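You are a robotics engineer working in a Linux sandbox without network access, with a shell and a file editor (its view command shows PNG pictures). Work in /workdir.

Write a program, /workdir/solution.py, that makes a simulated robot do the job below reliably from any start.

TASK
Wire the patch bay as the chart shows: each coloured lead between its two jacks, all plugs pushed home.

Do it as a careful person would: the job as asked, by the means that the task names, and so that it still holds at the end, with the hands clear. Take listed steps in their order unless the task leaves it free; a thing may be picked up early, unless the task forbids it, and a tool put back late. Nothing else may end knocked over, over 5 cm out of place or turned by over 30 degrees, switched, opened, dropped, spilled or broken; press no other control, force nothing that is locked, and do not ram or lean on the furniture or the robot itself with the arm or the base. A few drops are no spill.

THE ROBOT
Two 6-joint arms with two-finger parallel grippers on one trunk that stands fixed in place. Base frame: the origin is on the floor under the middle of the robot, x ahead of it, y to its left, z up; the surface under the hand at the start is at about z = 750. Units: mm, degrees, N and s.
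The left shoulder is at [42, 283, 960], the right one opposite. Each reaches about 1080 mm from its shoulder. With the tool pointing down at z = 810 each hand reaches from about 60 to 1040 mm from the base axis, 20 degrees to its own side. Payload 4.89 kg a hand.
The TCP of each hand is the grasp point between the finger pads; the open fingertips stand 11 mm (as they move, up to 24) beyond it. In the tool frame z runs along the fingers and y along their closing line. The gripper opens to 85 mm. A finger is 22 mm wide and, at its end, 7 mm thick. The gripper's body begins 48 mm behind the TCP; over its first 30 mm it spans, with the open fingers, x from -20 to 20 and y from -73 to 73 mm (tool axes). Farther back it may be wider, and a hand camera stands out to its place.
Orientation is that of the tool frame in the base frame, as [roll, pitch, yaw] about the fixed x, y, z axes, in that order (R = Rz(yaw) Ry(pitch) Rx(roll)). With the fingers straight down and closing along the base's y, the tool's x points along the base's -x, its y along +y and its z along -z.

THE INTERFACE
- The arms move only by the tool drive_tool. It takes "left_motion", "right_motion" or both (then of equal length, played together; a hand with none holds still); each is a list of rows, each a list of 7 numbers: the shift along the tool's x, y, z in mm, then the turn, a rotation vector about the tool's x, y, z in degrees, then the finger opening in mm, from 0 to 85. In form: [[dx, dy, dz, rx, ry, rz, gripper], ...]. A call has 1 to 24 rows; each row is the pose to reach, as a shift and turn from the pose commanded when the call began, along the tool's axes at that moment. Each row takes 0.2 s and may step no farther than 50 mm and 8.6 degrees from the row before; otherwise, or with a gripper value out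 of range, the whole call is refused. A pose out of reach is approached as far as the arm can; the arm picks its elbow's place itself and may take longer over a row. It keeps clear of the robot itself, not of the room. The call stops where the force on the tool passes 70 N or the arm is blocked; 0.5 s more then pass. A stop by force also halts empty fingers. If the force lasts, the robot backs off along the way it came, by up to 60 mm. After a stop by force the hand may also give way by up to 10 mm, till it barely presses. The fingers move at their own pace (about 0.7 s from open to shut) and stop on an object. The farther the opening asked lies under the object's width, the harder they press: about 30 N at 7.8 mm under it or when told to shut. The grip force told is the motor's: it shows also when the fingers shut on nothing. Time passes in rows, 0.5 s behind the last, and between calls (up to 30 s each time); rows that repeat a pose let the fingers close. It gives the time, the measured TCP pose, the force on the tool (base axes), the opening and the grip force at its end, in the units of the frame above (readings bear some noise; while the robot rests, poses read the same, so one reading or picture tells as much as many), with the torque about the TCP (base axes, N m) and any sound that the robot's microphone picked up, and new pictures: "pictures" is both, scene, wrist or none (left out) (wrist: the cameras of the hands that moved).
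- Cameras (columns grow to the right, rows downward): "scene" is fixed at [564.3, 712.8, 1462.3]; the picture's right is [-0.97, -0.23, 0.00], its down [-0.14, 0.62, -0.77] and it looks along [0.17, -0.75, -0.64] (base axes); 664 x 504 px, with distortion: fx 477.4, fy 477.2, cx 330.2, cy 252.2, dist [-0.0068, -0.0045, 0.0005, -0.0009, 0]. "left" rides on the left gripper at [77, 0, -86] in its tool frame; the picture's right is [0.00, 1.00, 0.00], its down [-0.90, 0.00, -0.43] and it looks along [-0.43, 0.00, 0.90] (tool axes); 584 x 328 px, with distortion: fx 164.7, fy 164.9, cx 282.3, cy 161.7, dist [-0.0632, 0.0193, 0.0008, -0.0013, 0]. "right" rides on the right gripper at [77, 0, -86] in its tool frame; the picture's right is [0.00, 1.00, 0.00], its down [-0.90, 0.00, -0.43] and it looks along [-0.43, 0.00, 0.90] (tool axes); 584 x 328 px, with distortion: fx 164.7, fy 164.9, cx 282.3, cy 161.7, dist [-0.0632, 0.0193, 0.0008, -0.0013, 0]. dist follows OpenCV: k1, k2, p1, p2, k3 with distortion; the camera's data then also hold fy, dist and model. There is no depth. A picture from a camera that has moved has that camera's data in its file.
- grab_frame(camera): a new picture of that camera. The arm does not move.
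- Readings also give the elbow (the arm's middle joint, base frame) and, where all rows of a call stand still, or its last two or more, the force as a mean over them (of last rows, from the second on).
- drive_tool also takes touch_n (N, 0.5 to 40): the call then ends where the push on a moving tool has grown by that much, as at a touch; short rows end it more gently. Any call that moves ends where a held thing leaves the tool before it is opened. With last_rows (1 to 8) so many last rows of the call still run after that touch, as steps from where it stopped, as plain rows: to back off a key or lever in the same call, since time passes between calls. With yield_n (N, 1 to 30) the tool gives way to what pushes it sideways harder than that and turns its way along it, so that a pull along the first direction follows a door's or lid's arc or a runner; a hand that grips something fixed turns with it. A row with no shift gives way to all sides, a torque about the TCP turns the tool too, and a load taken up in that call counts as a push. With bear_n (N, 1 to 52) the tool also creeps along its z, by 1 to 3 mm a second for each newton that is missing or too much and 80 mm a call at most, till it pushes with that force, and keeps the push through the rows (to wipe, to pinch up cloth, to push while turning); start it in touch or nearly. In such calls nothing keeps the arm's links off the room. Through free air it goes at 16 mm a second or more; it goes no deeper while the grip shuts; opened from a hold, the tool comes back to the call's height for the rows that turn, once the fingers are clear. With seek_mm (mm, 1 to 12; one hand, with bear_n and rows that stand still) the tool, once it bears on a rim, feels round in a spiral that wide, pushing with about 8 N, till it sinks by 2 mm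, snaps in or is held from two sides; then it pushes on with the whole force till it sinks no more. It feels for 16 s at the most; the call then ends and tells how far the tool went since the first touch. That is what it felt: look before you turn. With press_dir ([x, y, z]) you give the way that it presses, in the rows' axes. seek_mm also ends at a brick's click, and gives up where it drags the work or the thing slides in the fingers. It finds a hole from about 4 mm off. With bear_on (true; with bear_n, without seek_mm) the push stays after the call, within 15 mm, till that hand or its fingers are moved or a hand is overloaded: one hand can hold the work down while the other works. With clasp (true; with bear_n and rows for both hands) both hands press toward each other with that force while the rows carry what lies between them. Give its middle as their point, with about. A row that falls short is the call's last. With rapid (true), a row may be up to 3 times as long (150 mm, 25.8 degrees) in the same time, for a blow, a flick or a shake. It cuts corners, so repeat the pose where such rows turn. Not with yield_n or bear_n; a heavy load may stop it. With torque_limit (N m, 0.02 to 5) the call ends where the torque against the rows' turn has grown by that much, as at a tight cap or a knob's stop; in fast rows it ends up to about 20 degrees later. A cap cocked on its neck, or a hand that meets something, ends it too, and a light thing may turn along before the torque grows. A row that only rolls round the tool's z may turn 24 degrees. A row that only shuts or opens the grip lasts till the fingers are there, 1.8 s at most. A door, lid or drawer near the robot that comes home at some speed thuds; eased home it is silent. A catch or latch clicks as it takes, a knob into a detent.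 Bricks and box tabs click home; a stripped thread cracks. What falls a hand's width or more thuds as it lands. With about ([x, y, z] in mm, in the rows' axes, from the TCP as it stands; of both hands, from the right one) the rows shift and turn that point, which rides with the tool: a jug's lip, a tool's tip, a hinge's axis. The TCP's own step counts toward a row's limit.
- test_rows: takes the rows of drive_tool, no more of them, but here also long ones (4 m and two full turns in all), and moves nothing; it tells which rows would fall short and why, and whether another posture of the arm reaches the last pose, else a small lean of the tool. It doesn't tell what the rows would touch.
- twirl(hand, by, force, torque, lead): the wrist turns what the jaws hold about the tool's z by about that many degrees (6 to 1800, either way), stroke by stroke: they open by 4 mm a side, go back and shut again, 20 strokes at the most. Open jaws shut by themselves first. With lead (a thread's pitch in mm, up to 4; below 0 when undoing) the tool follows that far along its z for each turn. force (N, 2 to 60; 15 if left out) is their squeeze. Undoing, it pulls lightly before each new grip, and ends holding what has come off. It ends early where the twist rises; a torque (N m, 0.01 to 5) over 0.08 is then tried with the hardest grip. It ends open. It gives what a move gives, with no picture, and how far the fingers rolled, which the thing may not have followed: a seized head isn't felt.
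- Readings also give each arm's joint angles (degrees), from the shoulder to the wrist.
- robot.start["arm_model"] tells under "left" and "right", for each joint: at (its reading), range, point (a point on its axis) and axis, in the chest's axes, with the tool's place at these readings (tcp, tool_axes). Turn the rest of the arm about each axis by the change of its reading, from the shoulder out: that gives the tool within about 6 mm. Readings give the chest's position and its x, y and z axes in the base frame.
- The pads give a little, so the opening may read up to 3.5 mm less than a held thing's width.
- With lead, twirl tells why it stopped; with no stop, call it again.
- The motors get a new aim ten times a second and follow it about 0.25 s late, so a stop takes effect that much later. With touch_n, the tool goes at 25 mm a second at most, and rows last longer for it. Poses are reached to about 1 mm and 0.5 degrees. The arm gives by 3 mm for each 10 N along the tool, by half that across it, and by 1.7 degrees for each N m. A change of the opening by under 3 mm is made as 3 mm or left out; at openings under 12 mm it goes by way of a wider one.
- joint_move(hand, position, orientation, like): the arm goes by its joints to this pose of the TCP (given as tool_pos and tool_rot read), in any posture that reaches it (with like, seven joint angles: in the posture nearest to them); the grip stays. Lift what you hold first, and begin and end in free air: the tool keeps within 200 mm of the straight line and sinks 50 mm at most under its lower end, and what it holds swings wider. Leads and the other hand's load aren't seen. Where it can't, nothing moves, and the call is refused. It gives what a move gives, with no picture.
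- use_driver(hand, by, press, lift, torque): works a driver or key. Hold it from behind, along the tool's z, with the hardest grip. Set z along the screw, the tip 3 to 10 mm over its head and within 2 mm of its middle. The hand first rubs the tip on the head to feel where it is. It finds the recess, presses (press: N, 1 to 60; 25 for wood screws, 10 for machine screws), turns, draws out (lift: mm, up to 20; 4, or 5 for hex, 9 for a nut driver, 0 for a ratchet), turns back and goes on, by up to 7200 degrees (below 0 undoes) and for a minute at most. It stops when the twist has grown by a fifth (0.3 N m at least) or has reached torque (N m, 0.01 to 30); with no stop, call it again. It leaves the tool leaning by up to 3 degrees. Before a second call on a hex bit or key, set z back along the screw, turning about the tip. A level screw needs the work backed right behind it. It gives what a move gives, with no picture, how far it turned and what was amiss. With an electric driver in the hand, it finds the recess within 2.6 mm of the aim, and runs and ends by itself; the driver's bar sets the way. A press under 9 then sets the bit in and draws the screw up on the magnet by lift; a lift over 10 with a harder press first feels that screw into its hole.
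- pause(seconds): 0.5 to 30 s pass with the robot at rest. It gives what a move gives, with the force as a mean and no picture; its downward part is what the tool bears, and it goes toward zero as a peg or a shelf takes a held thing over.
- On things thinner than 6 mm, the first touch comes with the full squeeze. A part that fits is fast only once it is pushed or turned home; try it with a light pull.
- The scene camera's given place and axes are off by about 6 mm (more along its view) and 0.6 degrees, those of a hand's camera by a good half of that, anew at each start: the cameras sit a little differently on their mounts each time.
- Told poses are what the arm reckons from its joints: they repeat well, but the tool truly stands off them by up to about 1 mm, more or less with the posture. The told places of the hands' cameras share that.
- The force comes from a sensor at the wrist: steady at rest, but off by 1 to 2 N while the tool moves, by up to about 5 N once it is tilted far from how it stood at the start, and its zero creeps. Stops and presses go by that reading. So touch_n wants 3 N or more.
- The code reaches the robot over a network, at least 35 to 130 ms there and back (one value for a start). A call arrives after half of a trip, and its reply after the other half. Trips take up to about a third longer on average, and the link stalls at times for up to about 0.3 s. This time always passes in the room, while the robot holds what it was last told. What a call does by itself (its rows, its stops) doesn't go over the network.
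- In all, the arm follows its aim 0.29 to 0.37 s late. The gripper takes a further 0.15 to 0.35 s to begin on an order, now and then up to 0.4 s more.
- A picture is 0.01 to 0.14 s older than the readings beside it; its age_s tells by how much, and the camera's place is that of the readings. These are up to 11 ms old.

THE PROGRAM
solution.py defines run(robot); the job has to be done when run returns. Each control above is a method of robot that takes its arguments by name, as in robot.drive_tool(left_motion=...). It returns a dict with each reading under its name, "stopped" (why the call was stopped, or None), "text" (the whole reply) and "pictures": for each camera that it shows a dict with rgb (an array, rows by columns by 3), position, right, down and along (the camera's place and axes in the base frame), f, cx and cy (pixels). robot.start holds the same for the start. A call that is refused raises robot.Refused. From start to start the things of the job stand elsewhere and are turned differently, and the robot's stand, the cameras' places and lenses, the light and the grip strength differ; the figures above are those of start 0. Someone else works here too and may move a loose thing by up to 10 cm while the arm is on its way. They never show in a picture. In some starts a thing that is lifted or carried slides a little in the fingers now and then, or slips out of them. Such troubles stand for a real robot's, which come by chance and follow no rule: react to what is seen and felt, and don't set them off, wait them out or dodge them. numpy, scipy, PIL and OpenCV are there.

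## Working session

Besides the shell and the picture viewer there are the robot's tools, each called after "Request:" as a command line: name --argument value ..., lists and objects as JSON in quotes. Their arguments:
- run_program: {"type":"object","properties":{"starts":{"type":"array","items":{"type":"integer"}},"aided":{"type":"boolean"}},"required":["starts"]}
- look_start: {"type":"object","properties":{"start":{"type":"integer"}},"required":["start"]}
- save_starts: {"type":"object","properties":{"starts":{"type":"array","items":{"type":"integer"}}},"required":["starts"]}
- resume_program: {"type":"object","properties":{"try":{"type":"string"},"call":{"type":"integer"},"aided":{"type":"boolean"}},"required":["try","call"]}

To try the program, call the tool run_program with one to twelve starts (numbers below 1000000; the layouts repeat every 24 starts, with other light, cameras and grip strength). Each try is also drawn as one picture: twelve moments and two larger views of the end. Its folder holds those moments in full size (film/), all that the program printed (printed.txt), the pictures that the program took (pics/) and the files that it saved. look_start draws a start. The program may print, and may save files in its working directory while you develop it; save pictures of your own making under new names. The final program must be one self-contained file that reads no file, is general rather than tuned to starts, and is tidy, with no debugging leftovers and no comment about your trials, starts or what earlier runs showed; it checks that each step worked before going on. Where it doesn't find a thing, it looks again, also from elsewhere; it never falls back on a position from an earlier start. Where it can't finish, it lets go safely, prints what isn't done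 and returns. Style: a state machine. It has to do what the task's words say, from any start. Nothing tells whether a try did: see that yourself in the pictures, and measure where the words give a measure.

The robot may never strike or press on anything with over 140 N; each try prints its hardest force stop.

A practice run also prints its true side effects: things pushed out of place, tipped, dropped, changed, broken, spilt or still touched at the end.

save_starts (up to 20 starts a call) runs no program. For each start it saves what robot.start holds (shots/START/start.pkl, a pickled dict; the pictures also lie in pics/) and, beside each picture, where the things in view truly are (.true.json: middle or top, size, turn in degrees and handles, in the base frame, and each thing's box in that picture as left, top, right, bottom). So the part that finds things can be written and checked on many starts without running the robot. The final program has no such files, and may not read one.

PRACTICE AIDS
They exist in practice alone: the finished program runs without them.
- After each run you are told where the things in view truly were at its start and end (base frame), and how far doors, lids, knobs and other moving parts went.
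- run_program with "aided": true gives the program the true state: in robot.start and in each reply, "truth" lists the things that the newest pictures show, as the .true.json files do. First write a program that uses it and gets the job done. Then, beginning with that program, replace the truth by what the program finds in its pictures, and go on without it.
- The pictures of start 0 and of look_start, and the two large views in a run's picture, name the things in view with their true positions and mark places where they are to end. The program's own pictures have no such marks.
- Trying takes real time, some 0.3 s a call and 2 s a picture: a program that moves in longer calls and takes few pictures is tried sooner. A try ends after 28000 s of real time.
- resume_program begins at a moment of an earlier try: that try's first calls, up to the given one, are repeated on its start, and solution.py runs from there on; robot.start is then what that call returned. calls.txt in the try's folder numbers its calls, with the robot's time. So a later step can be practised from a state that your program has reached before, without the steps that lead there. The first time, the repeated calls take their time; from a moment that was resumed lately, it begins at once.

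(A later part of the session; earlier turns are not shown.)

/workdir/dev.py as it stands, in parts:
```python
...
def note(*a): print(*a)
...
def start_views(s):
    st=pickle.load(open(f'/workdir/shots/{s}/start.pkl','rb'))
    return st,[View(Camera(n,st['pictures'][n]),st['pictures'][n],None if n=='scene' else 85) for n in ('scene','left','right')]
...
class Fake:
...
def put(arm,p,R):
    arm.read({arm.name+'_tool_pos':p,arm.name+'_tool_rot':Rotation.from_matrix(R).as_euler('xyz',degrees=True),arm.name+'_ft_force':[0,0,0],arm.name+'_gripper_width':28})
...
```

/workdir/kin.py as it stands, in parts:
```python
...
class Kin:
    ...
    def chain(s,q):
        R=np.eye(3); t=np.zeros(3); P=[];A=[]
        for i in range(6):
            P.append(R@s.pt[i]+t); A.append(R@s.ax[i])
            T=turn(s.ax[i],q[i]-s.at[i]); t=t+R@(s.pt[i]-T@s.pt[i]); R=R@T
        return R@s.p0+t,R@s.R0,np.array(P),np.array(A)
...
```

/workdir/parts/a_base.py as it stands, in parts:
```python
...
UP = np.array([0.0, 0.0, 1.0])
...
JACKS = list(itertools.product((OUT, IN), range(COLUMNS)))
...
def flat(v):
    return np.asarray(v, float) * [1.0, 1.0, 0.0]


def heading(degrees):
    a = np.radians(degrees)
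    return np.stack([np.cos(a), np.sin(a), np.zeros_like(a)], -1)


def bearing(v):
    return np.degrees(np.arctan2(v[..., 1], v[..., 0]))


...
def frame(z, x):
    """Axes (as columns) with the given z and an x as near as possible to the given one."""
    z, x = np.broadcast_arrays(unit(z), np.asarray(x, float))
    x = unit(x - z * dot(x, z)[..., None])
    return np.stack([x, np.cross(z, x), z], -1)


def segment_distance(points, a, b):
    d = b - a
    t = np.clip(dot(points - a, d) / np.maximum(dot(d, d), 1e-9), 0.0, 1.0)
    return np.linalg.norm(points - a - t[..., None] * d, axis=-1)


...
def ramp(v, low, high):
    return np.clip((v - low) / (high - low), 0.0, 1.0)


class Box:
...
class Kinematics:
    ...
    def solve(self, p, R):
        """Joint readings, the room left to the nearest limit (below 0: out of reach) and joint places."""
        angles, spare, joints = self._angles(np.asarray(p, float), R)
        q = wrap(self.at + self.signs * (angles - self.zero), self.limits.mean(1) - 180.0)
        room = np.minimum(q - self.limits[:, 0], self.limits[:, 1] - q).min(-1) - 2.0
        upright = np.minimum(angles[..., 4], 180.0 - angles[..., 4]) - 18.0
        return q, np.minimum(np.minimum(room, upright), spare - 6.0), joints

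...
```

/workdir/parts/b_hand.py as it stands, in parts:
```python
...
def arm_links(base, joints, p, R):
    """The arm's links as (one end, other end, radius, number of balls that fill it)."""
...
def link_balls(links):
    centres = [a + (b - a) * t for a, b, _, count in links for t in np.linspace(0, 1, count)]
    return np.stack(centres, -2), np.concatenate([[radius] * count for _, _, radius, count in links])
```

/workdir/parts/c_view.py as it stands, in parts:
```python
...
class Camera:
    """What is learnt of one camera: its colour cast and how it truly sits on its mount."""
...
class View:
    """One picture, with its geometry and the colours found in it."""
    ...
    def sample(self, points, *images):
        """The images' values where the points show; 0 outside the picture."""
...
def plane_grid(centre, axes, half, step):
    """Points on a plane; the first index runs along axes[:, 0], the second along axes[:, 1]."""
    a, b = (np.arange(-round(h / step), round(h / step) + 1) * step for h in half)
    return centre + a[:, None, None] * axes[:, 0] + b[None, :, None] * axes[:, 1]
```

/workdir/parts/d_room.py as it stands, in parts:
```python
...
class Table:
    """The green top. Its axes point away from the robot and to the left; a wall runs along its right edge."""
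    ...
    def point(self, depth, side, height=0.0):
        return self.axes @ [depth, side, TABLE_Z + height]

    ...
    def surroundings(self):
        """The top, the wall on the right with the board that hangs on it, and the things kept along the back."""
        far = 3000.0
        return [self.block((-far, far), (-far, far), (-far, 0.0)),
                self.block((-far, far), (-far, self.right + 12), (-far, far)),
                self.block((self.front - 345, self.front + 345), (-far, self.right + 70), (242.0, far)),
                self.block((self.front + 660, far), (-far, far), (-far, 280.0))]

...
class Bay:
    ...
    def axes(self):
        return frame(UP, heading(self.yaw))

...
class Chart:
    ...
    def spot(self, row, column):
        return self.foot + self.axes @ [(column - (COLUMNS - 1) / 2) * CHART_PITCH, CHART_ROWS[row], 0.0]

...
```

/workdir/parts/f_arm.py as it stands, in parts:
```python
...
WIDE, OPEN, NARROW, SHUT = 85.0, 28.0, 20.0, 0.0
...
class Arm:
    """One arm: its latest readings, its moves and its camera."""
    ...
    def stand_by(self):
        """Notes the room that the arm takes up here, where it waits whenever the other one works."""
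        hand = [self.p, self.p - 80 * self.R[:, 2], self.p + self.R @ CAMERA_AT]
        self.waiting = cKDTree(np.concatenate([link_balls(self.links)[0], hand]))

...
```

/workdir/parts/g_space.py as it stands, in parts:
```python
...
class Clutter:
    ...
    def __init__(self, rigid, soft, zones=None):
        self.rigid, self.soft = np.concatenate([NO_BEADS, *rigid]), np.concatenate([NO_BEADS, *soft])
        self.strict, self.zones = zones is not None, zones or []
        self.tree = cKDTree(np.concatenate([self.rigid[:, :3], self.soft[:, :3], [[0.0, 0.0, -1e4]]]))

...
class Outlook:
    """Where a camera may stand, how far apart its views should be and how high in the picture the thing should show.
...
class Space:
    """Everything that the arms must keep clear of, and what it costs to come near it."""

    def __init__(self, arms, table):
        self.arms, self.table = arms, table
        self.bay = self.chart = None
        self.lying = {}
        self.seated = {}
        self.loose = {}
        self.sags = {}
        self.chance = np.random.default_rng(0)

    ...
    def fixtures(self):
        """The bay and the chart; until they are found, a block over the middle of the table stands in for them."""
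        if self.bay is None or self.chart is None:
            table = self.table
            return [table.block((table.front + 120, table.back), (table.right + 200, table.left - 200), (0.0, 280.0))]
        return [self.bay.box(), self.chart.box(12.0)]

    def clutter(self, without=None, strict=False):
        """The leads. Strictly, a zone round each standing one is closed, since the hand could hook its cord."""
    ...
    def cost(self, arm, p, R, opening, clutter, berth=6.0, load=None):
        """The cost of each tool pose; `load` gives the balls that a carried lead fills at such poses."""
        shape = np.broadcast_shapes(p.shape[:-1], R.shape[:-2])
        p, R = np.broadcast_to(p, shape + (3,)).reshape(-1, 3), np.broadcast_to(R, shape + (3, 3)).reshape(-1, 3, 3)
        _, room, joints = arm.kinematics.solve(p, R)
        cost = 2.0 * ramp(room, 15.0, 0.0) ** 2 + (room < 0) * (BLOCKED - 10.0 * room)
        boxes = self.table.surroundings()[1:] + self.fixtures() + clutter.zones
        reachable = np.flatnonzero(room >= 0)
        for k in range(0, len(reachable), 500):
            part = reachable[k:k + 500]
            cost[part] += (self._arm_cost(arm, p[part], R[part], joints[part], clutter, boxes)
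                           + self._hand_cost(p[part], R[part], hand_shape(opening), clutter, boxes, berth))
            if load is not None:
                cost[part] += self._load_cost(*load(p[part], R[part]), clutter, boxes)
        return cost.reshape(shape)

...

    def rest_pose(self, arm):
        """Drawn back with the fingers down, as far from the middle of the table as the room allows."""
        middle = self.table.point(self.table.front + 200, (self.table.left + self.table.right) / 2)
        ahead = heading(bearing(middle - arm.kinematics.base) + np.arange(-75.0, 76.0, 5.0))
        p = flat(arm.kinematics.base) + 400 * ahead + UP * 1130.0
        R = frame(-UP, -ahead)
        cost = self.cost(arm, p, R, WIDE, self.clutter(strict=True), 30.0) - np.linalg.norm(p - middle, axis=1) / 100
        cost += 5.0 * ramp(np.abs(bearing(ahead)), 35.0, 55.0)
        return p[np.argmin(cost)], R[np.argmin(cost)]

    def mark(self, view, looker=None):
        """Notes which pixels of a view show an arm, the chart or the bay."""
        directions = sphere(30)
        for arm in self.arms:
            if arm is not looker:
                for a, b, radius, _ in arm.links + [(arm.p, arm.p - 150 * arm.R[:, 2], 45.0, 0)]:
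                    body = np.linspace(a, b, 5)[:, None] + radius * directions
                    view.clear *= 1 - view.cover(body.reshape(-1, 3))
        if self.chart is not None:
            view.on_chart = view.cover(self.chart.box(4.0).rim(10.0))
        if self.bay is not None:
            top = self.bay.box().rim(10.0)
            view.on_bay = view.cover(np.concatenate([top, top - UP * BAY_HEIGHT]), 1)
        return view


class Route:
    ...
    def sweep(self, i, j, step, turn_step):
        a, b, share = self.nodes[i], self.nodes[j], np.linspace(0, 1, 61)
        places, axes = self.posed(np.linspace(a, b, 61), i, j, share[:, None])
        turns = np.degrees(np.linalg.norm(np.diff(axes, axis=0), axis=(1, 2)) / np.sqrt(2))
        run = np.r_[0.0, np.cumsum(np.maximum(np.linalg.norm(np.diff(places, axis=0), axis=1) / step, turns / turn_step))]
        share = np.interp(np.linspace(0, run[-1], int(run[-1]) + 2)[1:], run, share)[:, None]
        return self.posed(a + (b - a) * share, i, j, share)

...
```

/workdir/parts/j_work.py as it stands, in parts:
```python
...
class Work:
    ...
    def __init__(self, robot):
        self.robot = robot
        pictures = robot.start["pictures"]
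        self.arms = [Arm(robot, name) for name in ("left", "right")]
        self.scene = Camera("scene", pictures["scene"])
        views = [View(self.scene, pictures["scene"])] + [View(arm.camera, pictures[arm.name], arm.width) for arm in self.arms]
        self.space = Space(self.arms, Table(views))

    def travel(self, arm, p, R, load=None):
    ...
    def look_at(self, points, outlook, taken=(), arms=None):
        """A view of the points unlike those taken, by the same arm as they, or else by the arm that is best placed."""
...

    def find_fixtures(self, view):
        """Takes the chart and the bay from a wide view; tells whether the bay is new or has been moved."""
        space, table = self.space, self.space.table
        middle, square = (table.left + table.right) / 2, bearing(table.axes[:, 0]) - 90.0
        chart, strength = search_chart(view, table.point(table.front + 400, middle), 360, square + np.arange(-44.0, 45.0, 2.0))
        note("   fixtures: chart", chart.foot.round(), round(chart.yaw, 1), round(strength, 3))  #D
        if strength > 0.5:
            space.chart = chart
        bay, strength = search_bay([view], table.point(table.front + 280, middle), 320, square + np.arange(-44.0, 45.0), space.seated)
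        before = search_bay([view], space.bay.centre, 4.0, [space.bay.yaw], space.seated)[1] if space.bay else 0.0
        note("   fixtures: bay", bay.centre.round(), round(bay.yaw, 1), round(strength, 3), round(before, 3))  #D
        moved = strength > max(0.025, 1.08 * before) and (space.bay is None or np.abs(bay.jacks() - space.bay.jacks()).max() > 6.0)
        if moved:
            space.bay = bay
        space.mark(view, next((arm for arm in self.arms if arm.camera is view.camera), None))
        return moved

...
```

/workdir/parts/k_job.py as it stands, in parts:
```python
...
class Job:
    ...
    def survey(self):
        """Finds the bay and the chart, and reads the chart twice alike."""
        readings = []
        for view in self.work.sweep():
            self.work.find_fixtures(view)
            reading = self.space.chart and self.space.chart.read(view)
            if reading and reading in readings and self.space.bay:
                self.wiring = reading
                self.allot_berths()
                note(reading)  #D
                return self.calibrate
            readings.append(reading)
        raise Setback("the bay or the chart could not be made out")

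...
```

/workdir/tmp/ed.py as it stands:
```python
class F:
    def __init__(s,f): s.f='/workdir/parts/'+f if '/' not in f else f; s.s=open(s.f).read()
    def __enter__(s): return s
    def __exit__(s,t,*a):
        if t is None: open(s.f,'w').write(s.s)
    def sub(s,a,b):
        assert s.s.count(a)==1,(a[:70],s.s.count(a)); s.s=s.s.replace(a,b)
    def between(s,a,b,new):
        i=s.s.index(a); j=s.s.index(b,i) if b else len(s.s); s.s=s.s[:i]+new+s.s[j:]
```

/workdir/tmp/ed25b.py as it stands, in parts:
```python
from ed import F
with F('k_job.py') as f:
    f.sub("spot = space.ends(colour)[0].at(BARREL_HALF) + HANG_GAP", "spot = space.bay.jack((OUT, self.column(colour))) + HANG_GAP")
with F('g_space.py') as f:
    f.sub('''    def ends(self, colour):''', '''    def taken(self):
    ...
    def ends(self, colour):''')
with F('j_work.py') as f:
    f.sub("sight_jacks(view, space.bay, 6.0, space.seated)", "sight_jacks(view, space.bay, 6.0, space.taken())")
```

```bash
cd /workdir/tmp && cat > e2.py <<'E'
from ed import F
with F('g_space.py') as f:
    f.sub('''    def __init__(self, arms, table):
        self.arms, self.table = arms, table
''','''    def __init__(self, arms, table, eye):
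        self.arms, self.table, self.eye = arms, table, eye
''')
    f.sub('''        boxes = self.table.surroundings()[1:] + self.fixtures() + clutter.zones
''','''        boxes = self.table.surroundings()[1:] + self.fixtures() + clutter.zones + [Box(self.eye, np.eye(3), np.full(3, 30.0))]
''')
    f.between('    def rest_pose(self, arm):','    def mark(self','''    def rest_pose(self, arm):
        """Drawn back with the fingers down, far from the middle of the table and out of the scene camera's sight of it."""
        table, base = self.table, arm.kinematics.base
        middle = table.point(table.front + 200, (table.left + table.right) / 2)
        ahead = np.tile(heading(bearing(middle - base) + np.arange(-75.0, 76.0, 5.0)), (3, 1))
        p = flat(base) + np.repeat([400.0, 340.0, 280.0], len(ahead) // 3)[:, None] * ahead + UP * 1130.0
        R = frame(-UP, -ahead)
        cost = self.cost(arm, p, R, WIDE, self.clutter(strict=True), 30.0) - np.linalg.norm(p - middle, axis=1) / 100
        cost += 5.0 * ramp(np.abs(bearing(ahead)), 35.0, 55.0) + 2.5 * ramp(np.linalg.norm(flat(p - base), axis=1), 400.0, 280.0)
        balls, radii = link_balls(arm_links(base, arm.kinematics.solve(p, R)[2], p, R) + [(p, p - 150 * R[:, 2], 70.0, 3)])
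        spots = plane_grid(middle + 70 * table.axes[:, 0], table.axes, (260, (table.left - table.right) / 2 - 50), 65.0)
        hidden = (segment_distance(balls[..., None, :], self.eye, spots.reshape(-1, 3)) < radii[:, None]).any(1)
        best = np.argmin(cost + 30.0 * hidden.mean(-1))
        note("   rest", arm.name, p[best].round(), hidden.mean(-1)[best].round(2), cost[best].round(1)) if not arm.parked and hidden.mean(-1)[best] > 0.02 else None  #D
        return p[best], R[best]

''')
with F('j_work.py') as f:
    f.sub('''        self.space = Space(self.arms, Table(views))
''','''        self.space = Space(self.arms, Table(views), views[0].told_place)
        self.chart_guess = 0.0, None
''')
    f.sub('''    def find_fixtures(self, view):''','''    def face_chart(self):
        """Views from the front of what has looked most like the chart."""
        views = []
        while len(views) < 3 and (chart := self.chart_guess[1]):
            outlook = Outlook((240.0, 290.0, 350.0, 420.0), (25.0, 38.0, 50.0), 25.0, 22.0, flat(chart.axes[:, 2]))
            views.append(self.look_at(np.array([chart.spot(*jack) for jack in JACKS]), outlook, views))
            yield views[-1]

    def find_fixtures(self, view):''')
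    f.sub('''        if strength > 0.5:
            space.chart = chart
''','''        self.chart_guess = max(self.chart_guess, (strength, chart), key=lambda guess: guess[0])
        if strength > 0.5:
            space.chart = chart
''')
with F('k_job.py') as f:
    f.sub('''        for view in self.work.sweep():
            self.work.find_fixtures(view)
''','''        for view in itertools.chain(self.work.sweep(), self.work.face_chart()):
            self.work.find_fixtures(view)
''')
E
python3 e2.py; cd ..; sed -i 's/sp=Space(arms,T)\r\?$/sp=Space(arms,T,np.array(st["pictures"]["scene"]["position"]))/' dev.py; grep -n "Space(" dev.py; cat > tmp/h4.py <<'E'
from dev import *
import dev,os
dev.note=lambda *a:None
for s in sorted(int(x) for x in os.listdir('/workdir/shots')):
    if s>23 and s not in (116,242,271,211,208,248,262,276): continue
    st,vs=start_views(s); T=Table(vs); V=vs[0]; arms=[Arm(Fake(st),n) for n in ('left','right')]; sp=Space(arms,T,V.told_place)
    out=[]
    t=time.time()
    for _ in range(2):
      for a in arms: put(a,*sp.rest_pose(a)); a.stand_by()
    V=View(Camera('scene',st['pictures']['scene']),st['pictures']['scene']); sp.mark(V)
    spots=plane_grid(T.point(T.front+270,(T.left+T.right)/2),T.axes,(260,(T.left-T.right)/2-50),20.)
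    print(s,V.told_place.round(),[(a.p.round(),round(bearing(a.p-a.kinematics.base))) for a in arms],'seen',(V.sample(spots,V.clear)>.9).mean().round(2),round((time.time()-t)/4,2))
E
./py tmp/h4.py
```

```text
17:    st,vs=start_views(s); T=Table(vs); V=vs[0]; arms=[Arm(Fake(st),n) for n in ('left','right')]; sp=Space(arms,T,np.array(st["pictures"]["scene"]["position"]))
45:    arms=[Arm(Fake(st),k) for k in ('left','right')]; sp=Space(arms,T,np.array(st["pictures"]["scene"]["position"]))
0 [ 564.  713. 1462.] [(array([ 397.,  635., 1130.]), 33), (array([ 460., -435., 1130.]), -2)] seen 1.0 0.08
1 [ 606.  -51. 1929.] [(array([ 384.,  654., 1130.]), 36), (array([ 454., -354., 1130.]), 10)] seen 1.0 0.06
2 [ 516.   44. 1909.] [(array([ 397.,  636., 1130.]), 33), (array([ 438., -288., 1130.]), 19)] seen 1.0 0.06
3 [ 555.  131. 1890.] [(array([ 392.,  197., 1130.]), -34), (array([ 400., -210., 1130.]), 32)] seen 0.98 0.06
4 [ 459.  115. 1905.] [(array([ 387.,  651., 1130.]), 35), (array([ 452., -341., 1130.]), 11)] seen 1.0 0.06
5 [ 597.  136. 1916.] [(array([ 398.,  633., 1130.]), 32), (array([ 446., -316., 1130.]), 15)] seen 0.98 0.06
6 [ 586. -306. 1879.] [(array([ 397.,  636., 1130.]), 33), (array([ 438., -288., 1130.]), 19)] seen 1.0 0.06
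7 [ 568. -174. 1915.] [(array([ 399.,  631., 1130.]), 32), (array([ 454., -353., 1130.]), 10)] seen 1.0 0.06
8 [ 490. -232. 1910.] [(array([ 388.,  649., 1130.]), 35), (array([ 452., -345., 1130.]), 11)] seen 1.0 0.05
9 [ 552.  151. 2052.] [(array([ 400.,  631., 1130.]), 32), (array([ 455., -355., 1130.]), 9)] seen 1.0 0.06
10 [ 405. -235. 2255.] [(array([ 399.,  633., 1130.]), 32), (array([ 460., -438., 1130.]), -3)] seen 1.0 0.06
11 [ 592. -196. 1940.] [(array([ 398.,  634., 1130.]), 32), (array([ 446., -313., 1130.]), 15)] seen 1.0 0.06
12 [ 544.  -77. 1900.] [(array([ 400.,  631., 1130.]), 32), (array([ 459., -441., 1130.]), -3)] seen 1.0 0.05
13 [ 446. -283. 1993.] [(array([ 400.,  631., 1130.]), 32), (array([ 454., -353., 1130.]), 10)] seen 1.0 0.05
14 [ 517.  -44. 1940.] [(array([ 398.,  633., 1130.]), 32), (array([ 460., -437., 1130.]), -2)] seen 1.0 0.05
15 [ 519. -159. 1884.] [(array([ 388.,  649., 1130.]), 35), (array([ 453., -344., 1130.]), 11)] seen 1.0 0.05
16 [ 483. -276. 1919.] [(array([ 386.,  651., 1130.]), 35), (array([ 452., -341., 1130.]), 11)] seen 1.0 0.05
17 [ 549. -127. 1901.] [(array([ 398.,  634., 1130.]), 32), (array([ 460., -440., 1130.]), -3)] seen 1.0 0.05
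18 [  42.  843. 1446.] [(array([ -96.,   52., 1130.]), -113), (array([ 459., -439., 1130.]), -3)] seen 1.0 0.05
19 [ 547. -210. 1943.] [(array([ 400.,  631., 1130.]), 32), (array([ 459., -441., 1130.]), -3)] seen 1.0 0.05
20 [ 487.   89. 1875.] [(array([ 383.,  657., 1130.]), 36), (array([ 454., -350., 1130.]), 10)] seen 1.0 0.05
21 [ 446. -232. 1851.] [(array([ 397.,  635., 1130.]), 33), (array([ 438., -288., 1130.]), 19)] seen 1.0 0.05
22 [ 533.   71. 1871.] [(array([ 399.,  632., 1130.]), 32), (array([ 454., -351., 1130.]), 10)] seen 1.0 0.05
23 [ 597.  -43. 1903.] [(array([ 395.,  638., 1130.]), 33), (array([ 424., -256., 1130.]), 24)] seen 1.0 0.05
116 [ 236.  679. 1274.] [(array([ 374.,  172., 1130.]), -38), (array([ 454., -354., 1130.]), 10)] seen 1.0 0.05
208 [ 392.  342. 2215.] [(array([ 388.,  648., 1130.]), 35), (array([ 433., -274., 1130.]), 21)] seen 1.0 0.05
211 [ 424. -544. 2212.] [(array([ 400.,  630., 1130.]), 32), (array([ 398., -206., 1130.]), 32)] seen 1.0 0.05
242 [ 346.  691. 1523.] [(array([ 354.,  692., 1130.]), 43), (array([ 391., -195., 1130.]), 34)] seen 1.0 0.05
248 [ 529.  411. 2196.] [(array([ 388.,  648., 1130.]), 35), (array([ 453., -346., 1130.]), 11)] seen 1.0 0.05
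262 [ 695. -304. 1890.] [(array([ 400.,  631., 1130.]), 32), (array([ 454., -352., 1130.]), 10)] seen 1.0 0.06
271 [ 424.  636. 1531.] [(array([ 401.,  629., 1130.]), 31), (array([ 455., -356., 1130.]), 9)] seen 1.0 0.05
276 [ 341. -160. 1838.] [(array([ 398.,  634., 1130.]), 32), (array([ 398., -460., 1130.]), -7)] seen 1.0 0.05
```

```bash
cd /workdir/tmp && cat > e3.py <<'E'
from ed import F
with F('g_space.py') as f:
    f.sub("np.tile(heading(bearing(middle - base) + np.arange(-75.0, 76.0, 5.0)), (3, 1))","np.tile(heading(np.arange(-45.0, 56.0, 5.0) * np.sign(base[1])), (3, 1))")
    f.sub("ramp(np.abs(bearing(ahead)), 35.0, 55.0)","ramp(np.abs(bearing(ahead)), 35.0, 55.0)")
E
python3 e3.py; cd ..; sed -i 's/if s>23 and s not in (116,242,271,211,208,248,262,276)/if s not in (0,1,2,3,18,23,219,243,116,242,271,211,208,248,262,276)/' tmp/h4.py;  ./py tmp/h4.py; grep -n "self.base" parts/a_base.py
```

```text
0 [ 564.  713. 1462.] [(array([ 388.,  649., 1130.]), 35), (array([ 460., -420., 1130.]), 0)] seen 1.0 0.07
1 [ 606.  -51. 1929.] [(array([ 388.,  650., 1130.]), 35), (array([ 458., -385., 1130.]), 5)] seen 1.0 0.05
2 [ 516.   44. 1909.] [(array([ 388.,  649., 1130.]), 35), (array([ 436., -283., 1130.]), 20)] seen 1.0 0.05
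3 [ 555.  131. 1890.] [(array([ 388.,  191., 1130.]), -35), (array([ 387., -191., 1130.]), 35)] seen 0.98 0.05
18 [  42.  843. 1446.] [(array([ 446.,  524., 1130.]), 15), (array([ 460., -420., 1130.]), 0)] seen 0.87 0.05
23 [ 597.  -43. 1903.] [(array([ 387.,  649., 1130.]), 35), (array([ 387., -191., 1130.]), 35)] seen 1.0 0.05
116 [ 236.  679. 1274.] [(array([ 388.,  190., 1130.]), -35), (array([ 454., -351., 1130.]), 10)] seen 1.0 0.04
208 [ 392.  342. 2215.] [(array([ 388.,  649., 1130.]), 35), (array([ 388., -191., 1130.]), 35)] seen 1.0 0.05
211 [ 424. -544. 2212.] [(array([ 388.,  649., 1130.]), 35), (array([ 388., -191., 1130.]), 35)] seen 1.0 0.05
219 [ 356.  138. 1886.] [(array([ 289.,  259., 1130.]), -35), (array([ 388., -191., 1130.]), 35)] seen 0.98 0.04
242 [ 346.  691. 1523.] [(array([ 343.,  703., 1130.]), 45), (array([ 436., -283., 1130.]), 20)] seen 1.0 0.04
243 [ 416.    7. 2216.] [(array([ 367.,  163., 1130.]), -40), (array([ 388., -190., 1130.]), 35)] seen 0.94 0.05
248 [ 529.  411. 2196.] [(array([ 387.,  650., 1130.]), 35), (array([ 454., -350., 1130.]), 10)] seen 1.0 0.05
262 [ 695. -304. 1890.] [(array([ 388.,  650., 1130.]), 35), (array([ 454., -350., 1130.]), 10)] seen 1.0 0.05
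271 [ 424.  636. 1531.] [(array([ 388.,  649., 1130.]), 35), (array([ 454., -351., 1130.]), 10)] seen 1.0 0.05
276 [ 341. -160. 1838.] [(array([ 388.,  649., 1130.]), 35), (array([ 388., -191., 1130.]), 35)] seen 1.0 0.05
144:        self.base = point[0]
151:        self.offset = (wrist - self.base) @ pitch
162:        w = wrist - self.base
169:        r, h = dot(knuckle - self.base, ahead), knuckle[..., 2] - self.base[2]
178:        elbow = self.base + self.upper * (np.sin(lift)[..., None] * ahead + np.cos(lift)[..., None] * UP)
203:        p = (self.base + self.upper * leaning(lift) + self.fore * leaning(lift + bend) + self.offset * pitch
```

```bash
cd /workdir/tmp && cat > e3.py <<'E'
from ed import F
with F('g_space.py') as f:
    f.sub("best = np.argmin(cost + 30.0 * hidden.mean(-1))","best = np.argmin(cost + 30.0 * np.maximum(hidden.mean(-1), 0.04))")
E
python3 e3.py; cd ..; ./py tmp/h4.py; tmp/sb 025 | cut -c1-260
```

```text
0 [ 564.  713. 1462.] [(array([ 388.,  649., 1130.]), 35), (array([ 460., -420., 1130.]), 0)] seen 1.0 0.08
1 [ 606.  -51. 1929.] [(array([ 388.,  650., 1130.]), 35), (array([ 458., -385., 1130.]), 5)] seen 1.0 0.05
2 [ 516.   44. 1909.] [(array([ 388.,  649., 1130.]), 35), (array([ 436., -283., 1130.]), 20)] seen 1.0 0.05
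3 [ 555.  131. 1890.] [(array([ 388.,  191., 1130.]), -35), (array([ 387., -191., 1130.]), 35)] seen 0.98 0.04
18 [  42.  843. 1446.] [(array([ 446.,  524., 1130.]), 15), (array([ 460., -420., 1130.]), 0)] seen 0.87 0.05
23 [ 597.  -43. 1903.] [(array([ 387.,  649., 1130.]), 35), (array([ 387., -191., 1130.]), 35)] seen 1.0 0.06
116 [ 236.  679. 1274.] [(array([ 388.,  190., 1130.]), -35), (array([ 454., -351., 1130.]), 10)] seen 1.0 0.05
208 [ 392.  342. 2215.] [(array([ 388.,  649., 1130.]), 35), (array([ 454., -351., 1130.]), 10)] seen 1.0 0.05
211 [ 424. -544. 2212.] [(array([ 388.,  649., 1130.]), 35), (array([ 460., -420., 1130.]), 0)] seen 1.0 0.05
219 [ 356.  138. 1886.] [(array([ 289.,  259., 1130.]), -35), (array([ 388., -191., 1130.]), 35)] seen 0.98 0.06
242 [ 346.  691. 1523.] [(array([ 339.,  615., 1130.]), 35), (array([ 436., -283., 1130.]), 20)] seen 0.99 0.05
243 [ 416.    7. 2216.] [(array([ 367.,  163., 1130.]), -40), (array([ 388., -190., 1130.]), 35)] seen 0.94 0.06
248 [ 529.  411. 2196.] [(array([ 387.,  650., 1130.]), 35), (array([ 454., -350., 1130.]), 10)] seen 1.0 0.05
262 [ 695. -304. 1890.] [(array([ 388.,  650., 1130.]), 35), (array([ 454., -350., 1130.]), 10)] seen 1.0 0.04
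271 [ 424.  636. 1531.] [(array([ 388.,  649., 1130.]), 35), (array([ 454., -351., 1130.]), 10)] seen 1.0 0.04
276 [ 341. -160. 1838.] [(array([ 388.,  649., 1130.]), 35), (array([ 460., -420., 1130.]), 0)] seen 0.99 0.04
025_start98 snaps 14 3185.9 s END real 3644
    land_second white: hanging plug has caught on something p120,130,140
    bring_second purple: tug stopped in row 16 (l [ 0.1  0.6 -0.3] [-0.2  p187
    bring_first orange: lead hangs wrong way round p201,209
025_start101 snaps 15 3186.2 s END real 3872
    unplug yellow: sound ['heard: pop'] p85
    unplug orange: sound ['heard: pop'] p238
    choose_lead orange: tug stopped in row 4 (ri [-2.   3.1 -2.2] [-0.3  p245
    choose_lead orange: a cord holds hand back p245
    choose_lead orange: tug stopped in row 2 (ri [-2.   6.  -2.4] [-2.1  p245
    choose_lead orange: a cord holds hand back p245
    unplug orange: sound ['heard: pop'] p263
    unplug orange: tug stopped in row 9 (ri [-0.6  0.8 -1.9] [-0.5  p263
    unplug orange: tug stopped in row 7 (ri [-0.9  1.3 -3.6] [ 0.3  p263
    unplug orange: a cord holds hand back p263
    recover orange: tug stopped in row 7 (ri [-1.6  1.6 -2.9] [-0.1  p263
    recover orange: a cord holds hand back p263
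    recover orange: tug stopped in row 7 (ri [-1.1  1.8 -3.1] [ 0.3  p263
    recover orange: a cord holds hand back p263
    recover orange: tug stopped in row 6 (ri [-1.1  1.8 -2.9] [-0.2  p263
    recover orange: a cord holds hand back p263
    find_lead orange: there is no place to look from p273,275
    clear_neighbour orange: lead cannot be taken hold of p300
    recover orange: ABORT p300
025_start103 snaps 14 2781.3 s END real 3090
    bring_first orange: lead hangs wrong way round p171,184
025_start105 snaps 15 3381.9 s END real 3990
    land_second orange: hanging plug has caught on something p179,189
    unplug orange: sound ['heard: pop'] p208
    land_second orange: hanging plug has caught on something p212
    recover orange: tug stopped in row 23 (r [-0.3  0.2 -0.5] [-0.4  p212
    land_second orange: hanging plug has caught on something p234
025_start106 snaps 14 2792.3 s END real 3371
    land_second blue: no free way was found p50
    choose_lead orange: tug stopped in row 7 (ri [ 0.2  0.2 -2. ] [-0.2  p195
    choose_lead orange: a cord holds hand back p195
025_start107 snaps 15 2806.2 s END real 3324
    unplug yellow: sound ['heard: pop'] p105
    bring_first orange: lead hangs wrong way round p204
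025_start111 snaps 14 2798.4 s END real 3436
025_start113 snaps 2 505.0 s END real 528
    clear_neighbour blue: lead cannot be taken hold of p39,46,50,54,58
    clear_neighbour blue: yellow lead is not where it was p63
    clear_neighbour blue: lead cannot be taken hold of p67,71
    find_lead yellow: yellow lead is not where it was p80
    recover yellow: ABORT p80
025_start115 snaps 5 974.4 s END real 1077
    find_lead yellow: yellow lead is not where it was p71,73,75,77,79,81,83,85
    bring_second green: fingers stopped at 0 mm p107
    recover green: ABORT p107
025_start116 snaps 0 146.6 s END real 173
    survey None: bay or chart could not be made out p12,24,36
025_start117 snaps 16 2856.4 s END real 3415
    bring_second red: tug stopped in row 22 (l [ 0.  -0.  -0.6] [ 0.2  p61
    choose_lead purple: tug stopped in row 7 (ri [-0.5  0.2 -0.9] [-0.2  p157
    choose_lead purple: tug stopped in row 5 (ri [-0.3  0.2 -0.7] [-0.1  p157
    choose_lead purple: tug stopped in row 6 (ri [-0.4 -0.  -0.2] [-0.6  p157
    choose_lead purple: tug stopped in row 6 (ri [-0.4 -0.2 -0.8] [-0.2  p157
    choose_lead purple: a cord holds hand back p157
    unplug orange: sound ['heard: pop'] p193,207
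025_start118 snaps 14 2624.9 s END real 3311
    bring_first blue: tug stopped in row 24 (r [ 0.7  0.1 -0.4] [-0.2  p42
    move_lead yellow: no free way was found p68
    recover yellow: no free way was found p68,68,68
    bring_first yellow: tug stopped in row 24 (r [-0.2 -0.4 -0.6] [-0.4  p78
    bring_first green: tug stopped in row 23 (r [ 0.3 -0.  -0. ] [-0.6  p102
    bring_first purple: tug stopped in row 16 (r [-0.2 -0.1 -0.6] [ 0.6  p150
    bring_first purple: tug stopped in row 10 (r [ 0.5 -0.4 -0.1] [-0.2  p150
```

```bash
cd /workdir/tmp && cat > e3.py <<'E'
from ed import F
with F('g_space.py') as f:
    f.sub("cost = self.cost(arm, p, R, WIDE, self.clutter(strict=True), 30.0) - np.linalg.norm(p - middle, axis=1) / 100","cost = self.cost(arm, p, R, WIDE, self.clutter(strict=True), 30.0) - np.linalg.norm(p - middle, axis=1) / 100 - np.abs(p[:, 1]) / 200")
E
python3 e3.py; cd ..; ./py tmp/h4.py | cut -c1-130 | head -7; for s in 98 101 103 105 106 107 111 117 118; do echo == $s; awk '/STATE find_lead orange/{f=1} f' runs/025_start$s*/log.txt | grep -E "direct|  move |side |landing| placed | hanging|remedy|SETBACK|second plan|unplug grasp" | sed -E 's/^\[ *[0-9.]+ c[0-9]+ (p[0-9]+)\] +/\1 /' | awk '/orange|direct|side|landing|hanging|remedy|second|unplug|move/' | head -24 | cut -c1-170; done
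```

```text
0 [ 564.  713. 1462.] [(array([ 388.,  649., 1130.]), 35), (array([ 460., -420., 1130.]), 0)] seen 1.0 0.07
1 [ 606.  -51. 1929.] [(array([ 388.,  650., 1130.]), 35), (array([ 458., -385., 1130.]), 5)] seen 1.0 0.05
2 [ 516.   44. 1909.] [(array([ 388.,  649., 1130.]), 35), (array([ 436., -283., 1130.]), 20)] seen 1.0 0.05
3 [ 555.  131. 1890.] [(array([ 388.,  649., 1130.]), 35), (array([ 379., -304., 1130.]), 20)] seen 0.96 0.04
18 [  42.  843. 1446.] [(array([ 446.,  524., 1130.]), 15), (array([ 460., -420., 1130.]), 0)] seen 0.87 0.05
23 [ 597.  -43. 1903.] [(array([ 387.,  649., 1130.]), 35), (array([ 436., -283., 1130.]), 20)] seen 1.0 0.05
116 [ 236.  679. 1274.] [(array([ 388.,  190., 1130.]), -35), (array([ 454., -351., 1130.]), 10)] seen 1.0 0.05
== 98
p193 direct 69.5 least 24.1 2 plugs ('left', 45.0, 1.5, 90, (67.9795472795615, 165.0))
p193 move 34.8
p198 direct 34.1 least 24.1 2 plugs ('right', 35.0, 0.5, -90, (33.63133450337265, 210.0))
p198 move 34.3
p201 hanging [ -6.  61. -74.] [0.2] 0.92 0.39 -
p201 side -124 56.0 (0, 7) -71.0 drop 74
p206 direct 34.2 least 24.2 2 plugs ('right', 35.0, 0.5, -90, (33.70643748379032, 210.0))
p206 move 34.2
p209 hanging [-13.  61. -90.] [0.2] 0.88 0.27 -
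p209 side -118 52.6 (0, 7) -71.0 drop 90
p214 direct 30.2 least 24.2 2 plugs ('right', 28.0, 7.0, -90, (23.21378282726493, 225.0))
p217 hanging [-41.  27. -66.] [0.2] 0.99 0.0 -
p217 side -88 21.5 (0, 7) -56.0 drop 66
p219 hanging [-48.  13. -58.] [0.2] 0.82 0.03 -
p219 landing [-49. -36.   0.] shift [-10.   7.  -9.]
p226 placed orange [-54. -41.  25.] tip [-67. -24.   0.] tilt 28 cost 6 fault 0
p226 second plan 6.4 right 35.0 3.3 20.0 leans [-71] [[-40, -64]]
p233 second plan 3.0 left 45.0 1.0 28.0 leans [-101, -101, -101, -101, -101, -101] [[-40, -64], [-20, -80], [0, -96], [20, -96], [40, -80], [40, -64]]
p240 second plan 2.7 left 35.0 0.6 28.0 leans [-86, -86, -86, -86, -86, -86] [[0, -64], [20, -80], [40, -96], [60, -96], [80, -80], [80, -64]]
p247 second plan 1.2 left 35.0 0.0 28.0 leans [-86, -101, -101, -101] [[0, -64], [0, -64], [20, -64], [40, -64]]
== 101
p206 direct 1000.0 least 16.7 2 plugs None
p206 move 28.6
p211 direct 27.2 least 16.7 2 plugs ('right', 35.0, 0.5, -90, (26.690705236749782, 225.0))
p211 move 27.3
p214 hanging [-37.  30. -58.] [0.] 0.94 0.62 -
p214 side -94 29.3 (0, 7) -61.0 drop 58
p216 hanging [-40.  20. -54.] [0.] 0.84 0.56 -
p216 landing [-54. -25.   0.] shift [-8.  3. -2.]
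p237 placed orange [-45. -21.  31.] tip [-47. -28.   1.] tilt 8 cost 107 fault 0
p237 remedy gain 104.6 effort 81.9 right 28.0 0.0 29.4 [-91, -91, -91, -91, -91, -91, -76, -76, -61, -46, -46]
p237 unplug grasp right 19.9 28.0 -94 -61
p240 hanging [-44.   9. -58.] [0.2] 1.01 0.44 -
p240 side -82 28.8 (0, 7) -46.0 drop 58
p242 hanging [-43.  14. -46.] [0.2] 0.79 0.5 -
p242 landing [-35. -45.   0.] shift [  3.  -3. -12.]
p262 placed orange [-41. -33.  26.] tip [-35. -56.   3.] tilt 31 cost 77 fault 0
p262 remedy gain 74.0 effort 88.7 right 45.0 0.0 33.1 [-61, -61, -76, -76, -76]
p262 unplug grasp right 19.9 28.0 -95 -46
p279 second plan 3.4 right 35.0 0.0 28.0 leans [-76, -76, -76, -76, -76] [[-40, -64], [-20, -64], [0, -64], [20, -64], [40, -64]]
p286 second plan 3.4 left 45.0 1.0 28.0 leans [-106, -106, -106, -106, -106] [[0, -64], [20, -80], [40, -96], [60, -80], [80, -64]]
p293 second plan 1.1 left 35.0 0.0 28.0 leans [-91, -91, -91] [[0, -64], [20, -64], [40, -64]]
p300 direct 1000.0 least 36.7 0 plugs None
p300 move inf
== 103
p163 direct 1000.0 least 5.0 2 plugs None
p163 move 24.4
p168 direct 23.8 least 5.0 2 plugs ('right', 35.0, 0.5, -90, (23.2967737469356, 225.0))
p168 move 23.9
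p171 hanging [-27.  47. -66.] [0.] 0.93 0.7 -
p171 side -115 40.6 (0, 7) -57.0 drop 66
p176 direct 59.2 least 5.0 2 plugs ('right', 45.0, 2.2, 90, (57.04606431307394, 195.0))
p176 move 23.7
p181 direct 23.8 least 5.0 2 plugs ('right', 35.0, 0.5, -90, (23.296783339295963, 225.0))
p181 move 23.9
p184 hanging [-34.  42. -74.] [0.] 0.92 0.61 -
p184 side -106 35.0 (0, 7) -57.0 drop 74
p189 direct 7.8 least 5.0 2 plugs ('right', 28.0, 3.7, -90, (4.0504391673373625, 270.0))
p192 hanging [-53.  11. -78.] [0.2] 1.02 0.61 -
p192 side -112 11.8 (0, 7) -12.0 drop 78
p194 hanging [-45.   7. -74.] [0.2] 0.96 0.55 -
p194 landing [-40. -64.   0.] shift [-6. -7. -4.]
p201 placed orange [-27. -63.  24.] tip [-44. -74.  -1.] tilt 26 cost 1 fault 0
p201 second plan 0.9 right 35.0 0.0 28.0 leans [-87, -87] [[-20, -64], [-40, -64]]
p208 second plan 4.1 right 35.0 0.2 28.0 leans [-87, -87, -87, -87, -87, -87, -87] [[-40, -64], [-40, -80], [-20, -96], [0, -96], [20, -96], [40, -80], [40, -64]]
p215 second plan 2.1 left 35.0 0.1 28.0 leans [-87, -87, -87, -87, -87, -87, -87] [[0, -64], [0, -80], [20, -96], [40, -96], [60, -96], [80, -80], [80, -64]]
p222 second plan 1.2 left 35.0 0.0 28.0 leans [-87, -87, -87] [[0, -64], [20, -64], [40, -64]]
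== 105
p169 direct 1000.0 least 18.5 2 plugs None
p169 move 31.3
p174 direct 30.0 least 18.5 2 plugs ('right', 35.0, 0.5, -90, (29.459937109331552, 210.0))
p174 move 30.1
p177 hanging [-34.  34. -62.] [0.] 0.9 0.78 -
p177 side -85 25.5 (0, 7) -65.0 drop 62
p179 hanging [-56.  12. -58.] [0.] 0.95 0.78 -
p179 SETBACK the hanging plug has caught on something
p184 direct 21.9 least 18.7 2 plugs ('right', 28.0, 4.2, -90, (17.704745188136446, 225.0))
p187 hanging [-30.  33. -58.] [0.2] 0.97 0.74 -
p187 side -103 28.0 (0, 7) -50.0 drop 58
p189 hanging [-51.  11. -54.] [0.] 0.95 0.81 -
p189 SETBACK the hanging plug has caught on something
p194 direct 19.5 least 18.5 2 plugs ('right', 28.0, 1.9, -90, (17.546538926323212, 225.0))
p197 hanging [-27.  37. -62.] [0.2] 0.89 0.81 -
p197 side -109 32.0 (0, 7) -50.0 drop 62
p199 hanging [-30.  37. -62.] [0.] 0.89 0.78 -
p199 landing [-53. -21.   0.] shift [8. 8. 1.]
p207 placed orange [-52. -18.  27.] tip [-44. -21.  -2.] tilt 10 cost 62 fault 0
p207 remedy gain 61.4 effort 37.3 right 45.0 0.0 32.3 [-50, -50, -65, -65, -65]
p207 unplug grasp right 1.6 28.0 -81 -80
p210 hanging [-45.  15. -58.] [0.2] 0.94 0.74 -
p210 side -73 9.4 (0, 7) -50.0 drop 58
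p212 hanging [-66.   3. -82.] [0.2] 0.6 0.14 -
== 106
p177 direct 1000.0 least 1.6 2 plugs None
p177 move 11.7
p182 direct 21.8 least 1.6 2 plugs ('right', 45.0, 1.5, -90, (20.270517212875088, 225.0))
p182 move 10.7
p187 direct 10.7 least 1.6 2 plugs ('right', 35.0, 0.5, -90, (10.118008180236977, 240.0))
p187 move 10.7
p190 hanging [-38.  28. -58.] [0.] 1.04 0.35 -
p190 side -106 21.1 (0, 7) -38.0 drop 58
p192 hanging [-47.  13. -66.] [0.] 0.96 0.52 -
p192 landing [-48. -35.   0.] shift [-14.  11.   8.]
p199 placed orange [-43. -37.  27.] tip [-40. -51.  -1.] tilt 18 cost 2 fault 0
p199 second plan 2.4 right 45.0 1.2 28.0 leans [-53, -53] [[-40, -48], [-40, -64]]
p206 second plan 2.5 right 35.0 0.5 28.0 leans [-83, -83, -83, -83, -83] [[-40, -80], [-20, -96], [0, -96], [20, -80], [40, -64]]
p213 second plan 2.9 left 45.0 1.0 28.0 leans [-83, -83, -83, -83, -83] [[0, -64], [20, -80], [40, -96], [60, -80], [80, -64]]
p220 second plan 1.2 left 35.0 0.2 28.0 leans [-98, -98, -98] [[0, -64], [20, -64], [40, -64]]
== 107
p196 direct 1000.0 least 8.8 2 plugs None
p196 move 29.9
p201 direct 28.8 least 8.8 2 plugs ('right', 35.0, 0.5, -90, (28.32110219834876, 225.0))
p201 move 28.9
p204 hanging [-37.  30. -58.] [0.] 0.86 0.69 -
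p204 side -94 30.8 (0, 7) -63.0 drop 58
p209 direct 10.2 least 9.2 2 plugs ('right', 28.0, 2.0, -90, (8.221885020120077, 270.0))
p212 hanging [-47.  -5. -58.] [0.] 0.94 0.77 -
p212 side -94 9.8 (0, 7) -18.0 drop 58
p214 hanging [-45.  -5. -58.] [0.] 0.9 0.79 -
p214 landing [-22. -55.   0.] shift [-1. -1.  1.]
p221 placed orange [-24. -44.  28.] tip [-16. -51.  -1.] tilt 12 cost 1 fault 0
p221 second plan 1.0 right 35.0 0.0 28.0 leans [-63, -63] [[-20, -48], [-40, -64]]
p228 second plan 4.5 right 35.0 0.5 28.0 leans [-78, -78, -78, -78, -78] [[-40, -80], [-20, -96], [0, -96], [20, -80], [40, -64]]
p235 second plan 2.8 left 45.0 1.0 28.0 leans [-93, -93, -93, -93, -93, -93, -93] [[0, -64], [0, -80], [20, -96], [40, -96], [60, -96], [80, -80], [80, -64]]
p242 second plan 1.2 left 35.0 0.0 28.0 leans [-79, -79, -94, -94] [[0, -64], [20, -64], [20, -64], [40, -64]]
== 111
p180 direct 1000.0 least 8.4 2 plugs None
p180 move 14.4
p185 direct 13.4 least 8.4 2 plugs ('right', 35.0, 0.5, -90, (12.945493080677476, 225.0))
p188 hanging [-40.  26. -58.] [0.] 0.99 0.52 -
p188 side -88 12.0 (0, 7) -40.0 drop 58
p190 hanging [-39.  22. -54.] [0.2] 1.03 0.49 -
p190 landing [-36. -47.   0.] shift [ -6. -10.  -4.]
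p197 placed orange [-34. -37.  25.] tip [-21. -53.  -1.] tilt 26 cost 2 fault 0
p197 second plan 2.5 right 45.0 1.3 28.0 leans [-55, -55] [[-40, -48], [-40, -64]]
p204 second plan 2.8 right 35.0 0.8 28.0 leans [-85, -85, -85, -85, -85, -85] [[-40, -64], [-20, -80], [0, -96], [20, -96], [40, -80], [40, -64]]
p211 second plan 2.2 left 35.0 0.1 28.0 leans [-85, -85, -85, -85, -85, -85] [[0, -64], [20, -80], [40, -96], [60, -96], [80, -80], [80, -64]]
p218 second plan 1.2 left 35.0 0.0 28.0 leans [-85, -85, -100, -100] [[0, -64], [20, -64], [20, -64], [40, -64]]
== 117
p168 direct 1000.0 least 12.6 2 plugs None
p168 move 24.3
p173 direct 22.9 least 12.6 2 plugs ('right', 35.0, 0.5, -90, (22.386669524204223, 225.0))
p173 move 23.0
p176 hanging [-39.  22. -54.] [0.] 0.86 0.64 -
p176 side -85 19.4 (0, 7) -50.0 drop 54
p178 hanging [-33.  27. -58.] [0.2] 0.84 0.04 -
p178 landing [-40. -40.   0.] shift [ -4. -13.   4.]
p185 placed orange [-54. -33.  27.] tip [-46. -40.  -2.] tilt 13 cost 29 fault 0
p185 remedy gain 28.3 effort 4.1 right 45.0 0.0 2.9 [-50, -65, -65, -65]
p192 placed orange [ -4. -53.  16.] tip [ 25. -78.   7.] tilt 57 cost 40 fault 0
p192 remedy gain 38.6 effort 39.2 right 45.0 0.0 33.1 [-50, -65, -65]
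p192 unplug grasp right 0.4 35.0 -30 -65
p195 hanging [-36.   8. -86.] [0.2] 0.73 0.56 -
p195 side -52 5.5 (0, 7) -60.0 drop 86
p197 hanging [-34.  20. -78.] [0.2] 0.99 0.43 -
p197 landing [-22. -53.   0.] shift [12. -1. -9.]
p206 placed orange [ 65. -47. -38.] tip [103. -45. -49.] tilt 54 cost 1000 fault 0
p206 remedy gain 998.9 effort 1000.0
p206 unplug grasp right 1.4 28.0 15 -50
p209 hanging [-23.  35. -86.] [0.2] 1.03 0.43 -
p209 side -82 10.7 (0, 7) -35.0 drop 86
p211 hanging [-45.   9. -82.] [0.] 0.88 0.59 -
p211 landing [-26. -51.   0.] shift [ 5. 13. -2.]
== 118
p168 direct 1000.0 least 6.6 2 plugs None
p168 move 17.1
p173 direct 16.1 least 6.6 2 plugs ('right', 35.0, 0.5, -90, (15.64921136799474, 225.0))
p173 move 16.3
p176 hanging [-39.  22. -58.] [0.] 0.81 0.59 -
p176 side -85 12.9 (0, 7) -47.0 drop 58
p178 hanging [-42.  16. -58.] [0.] 0.9 0.61 -
p178 landing [-38. -43.   0.] shift [-6.  2. -1.]
p185 placed orange [-40. -29.  29.] tip [-41. -37.  -0.] tilt 10 cost 5 fault 0
p185 second plan 4.8 right 35.0 1.6 28.0 leans [-47, -47] [[-40, -48], [-40, -64]]
p192 second plan 2.3 right 35.0 0.3 28.0 leans [-78, -78, -78, -78, -78] [[-40, -80], [-20, -96], [0, -96], [20, -80], [40, -64]]
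p199 second plan 2.1 right 35.0 0.1 28.0 leans [-92, -92, -92, -92, -92, -92, -92] [[0, -64], [0, -80], [20, -96], [40, -96], [60, -96], [80, -80], [80, -64]]
p206 second plan 1.1 right 35.0 0.0 28.0 leans [-92, -92, -92] [[0, -64], [20, -64], [40, -64]]
```

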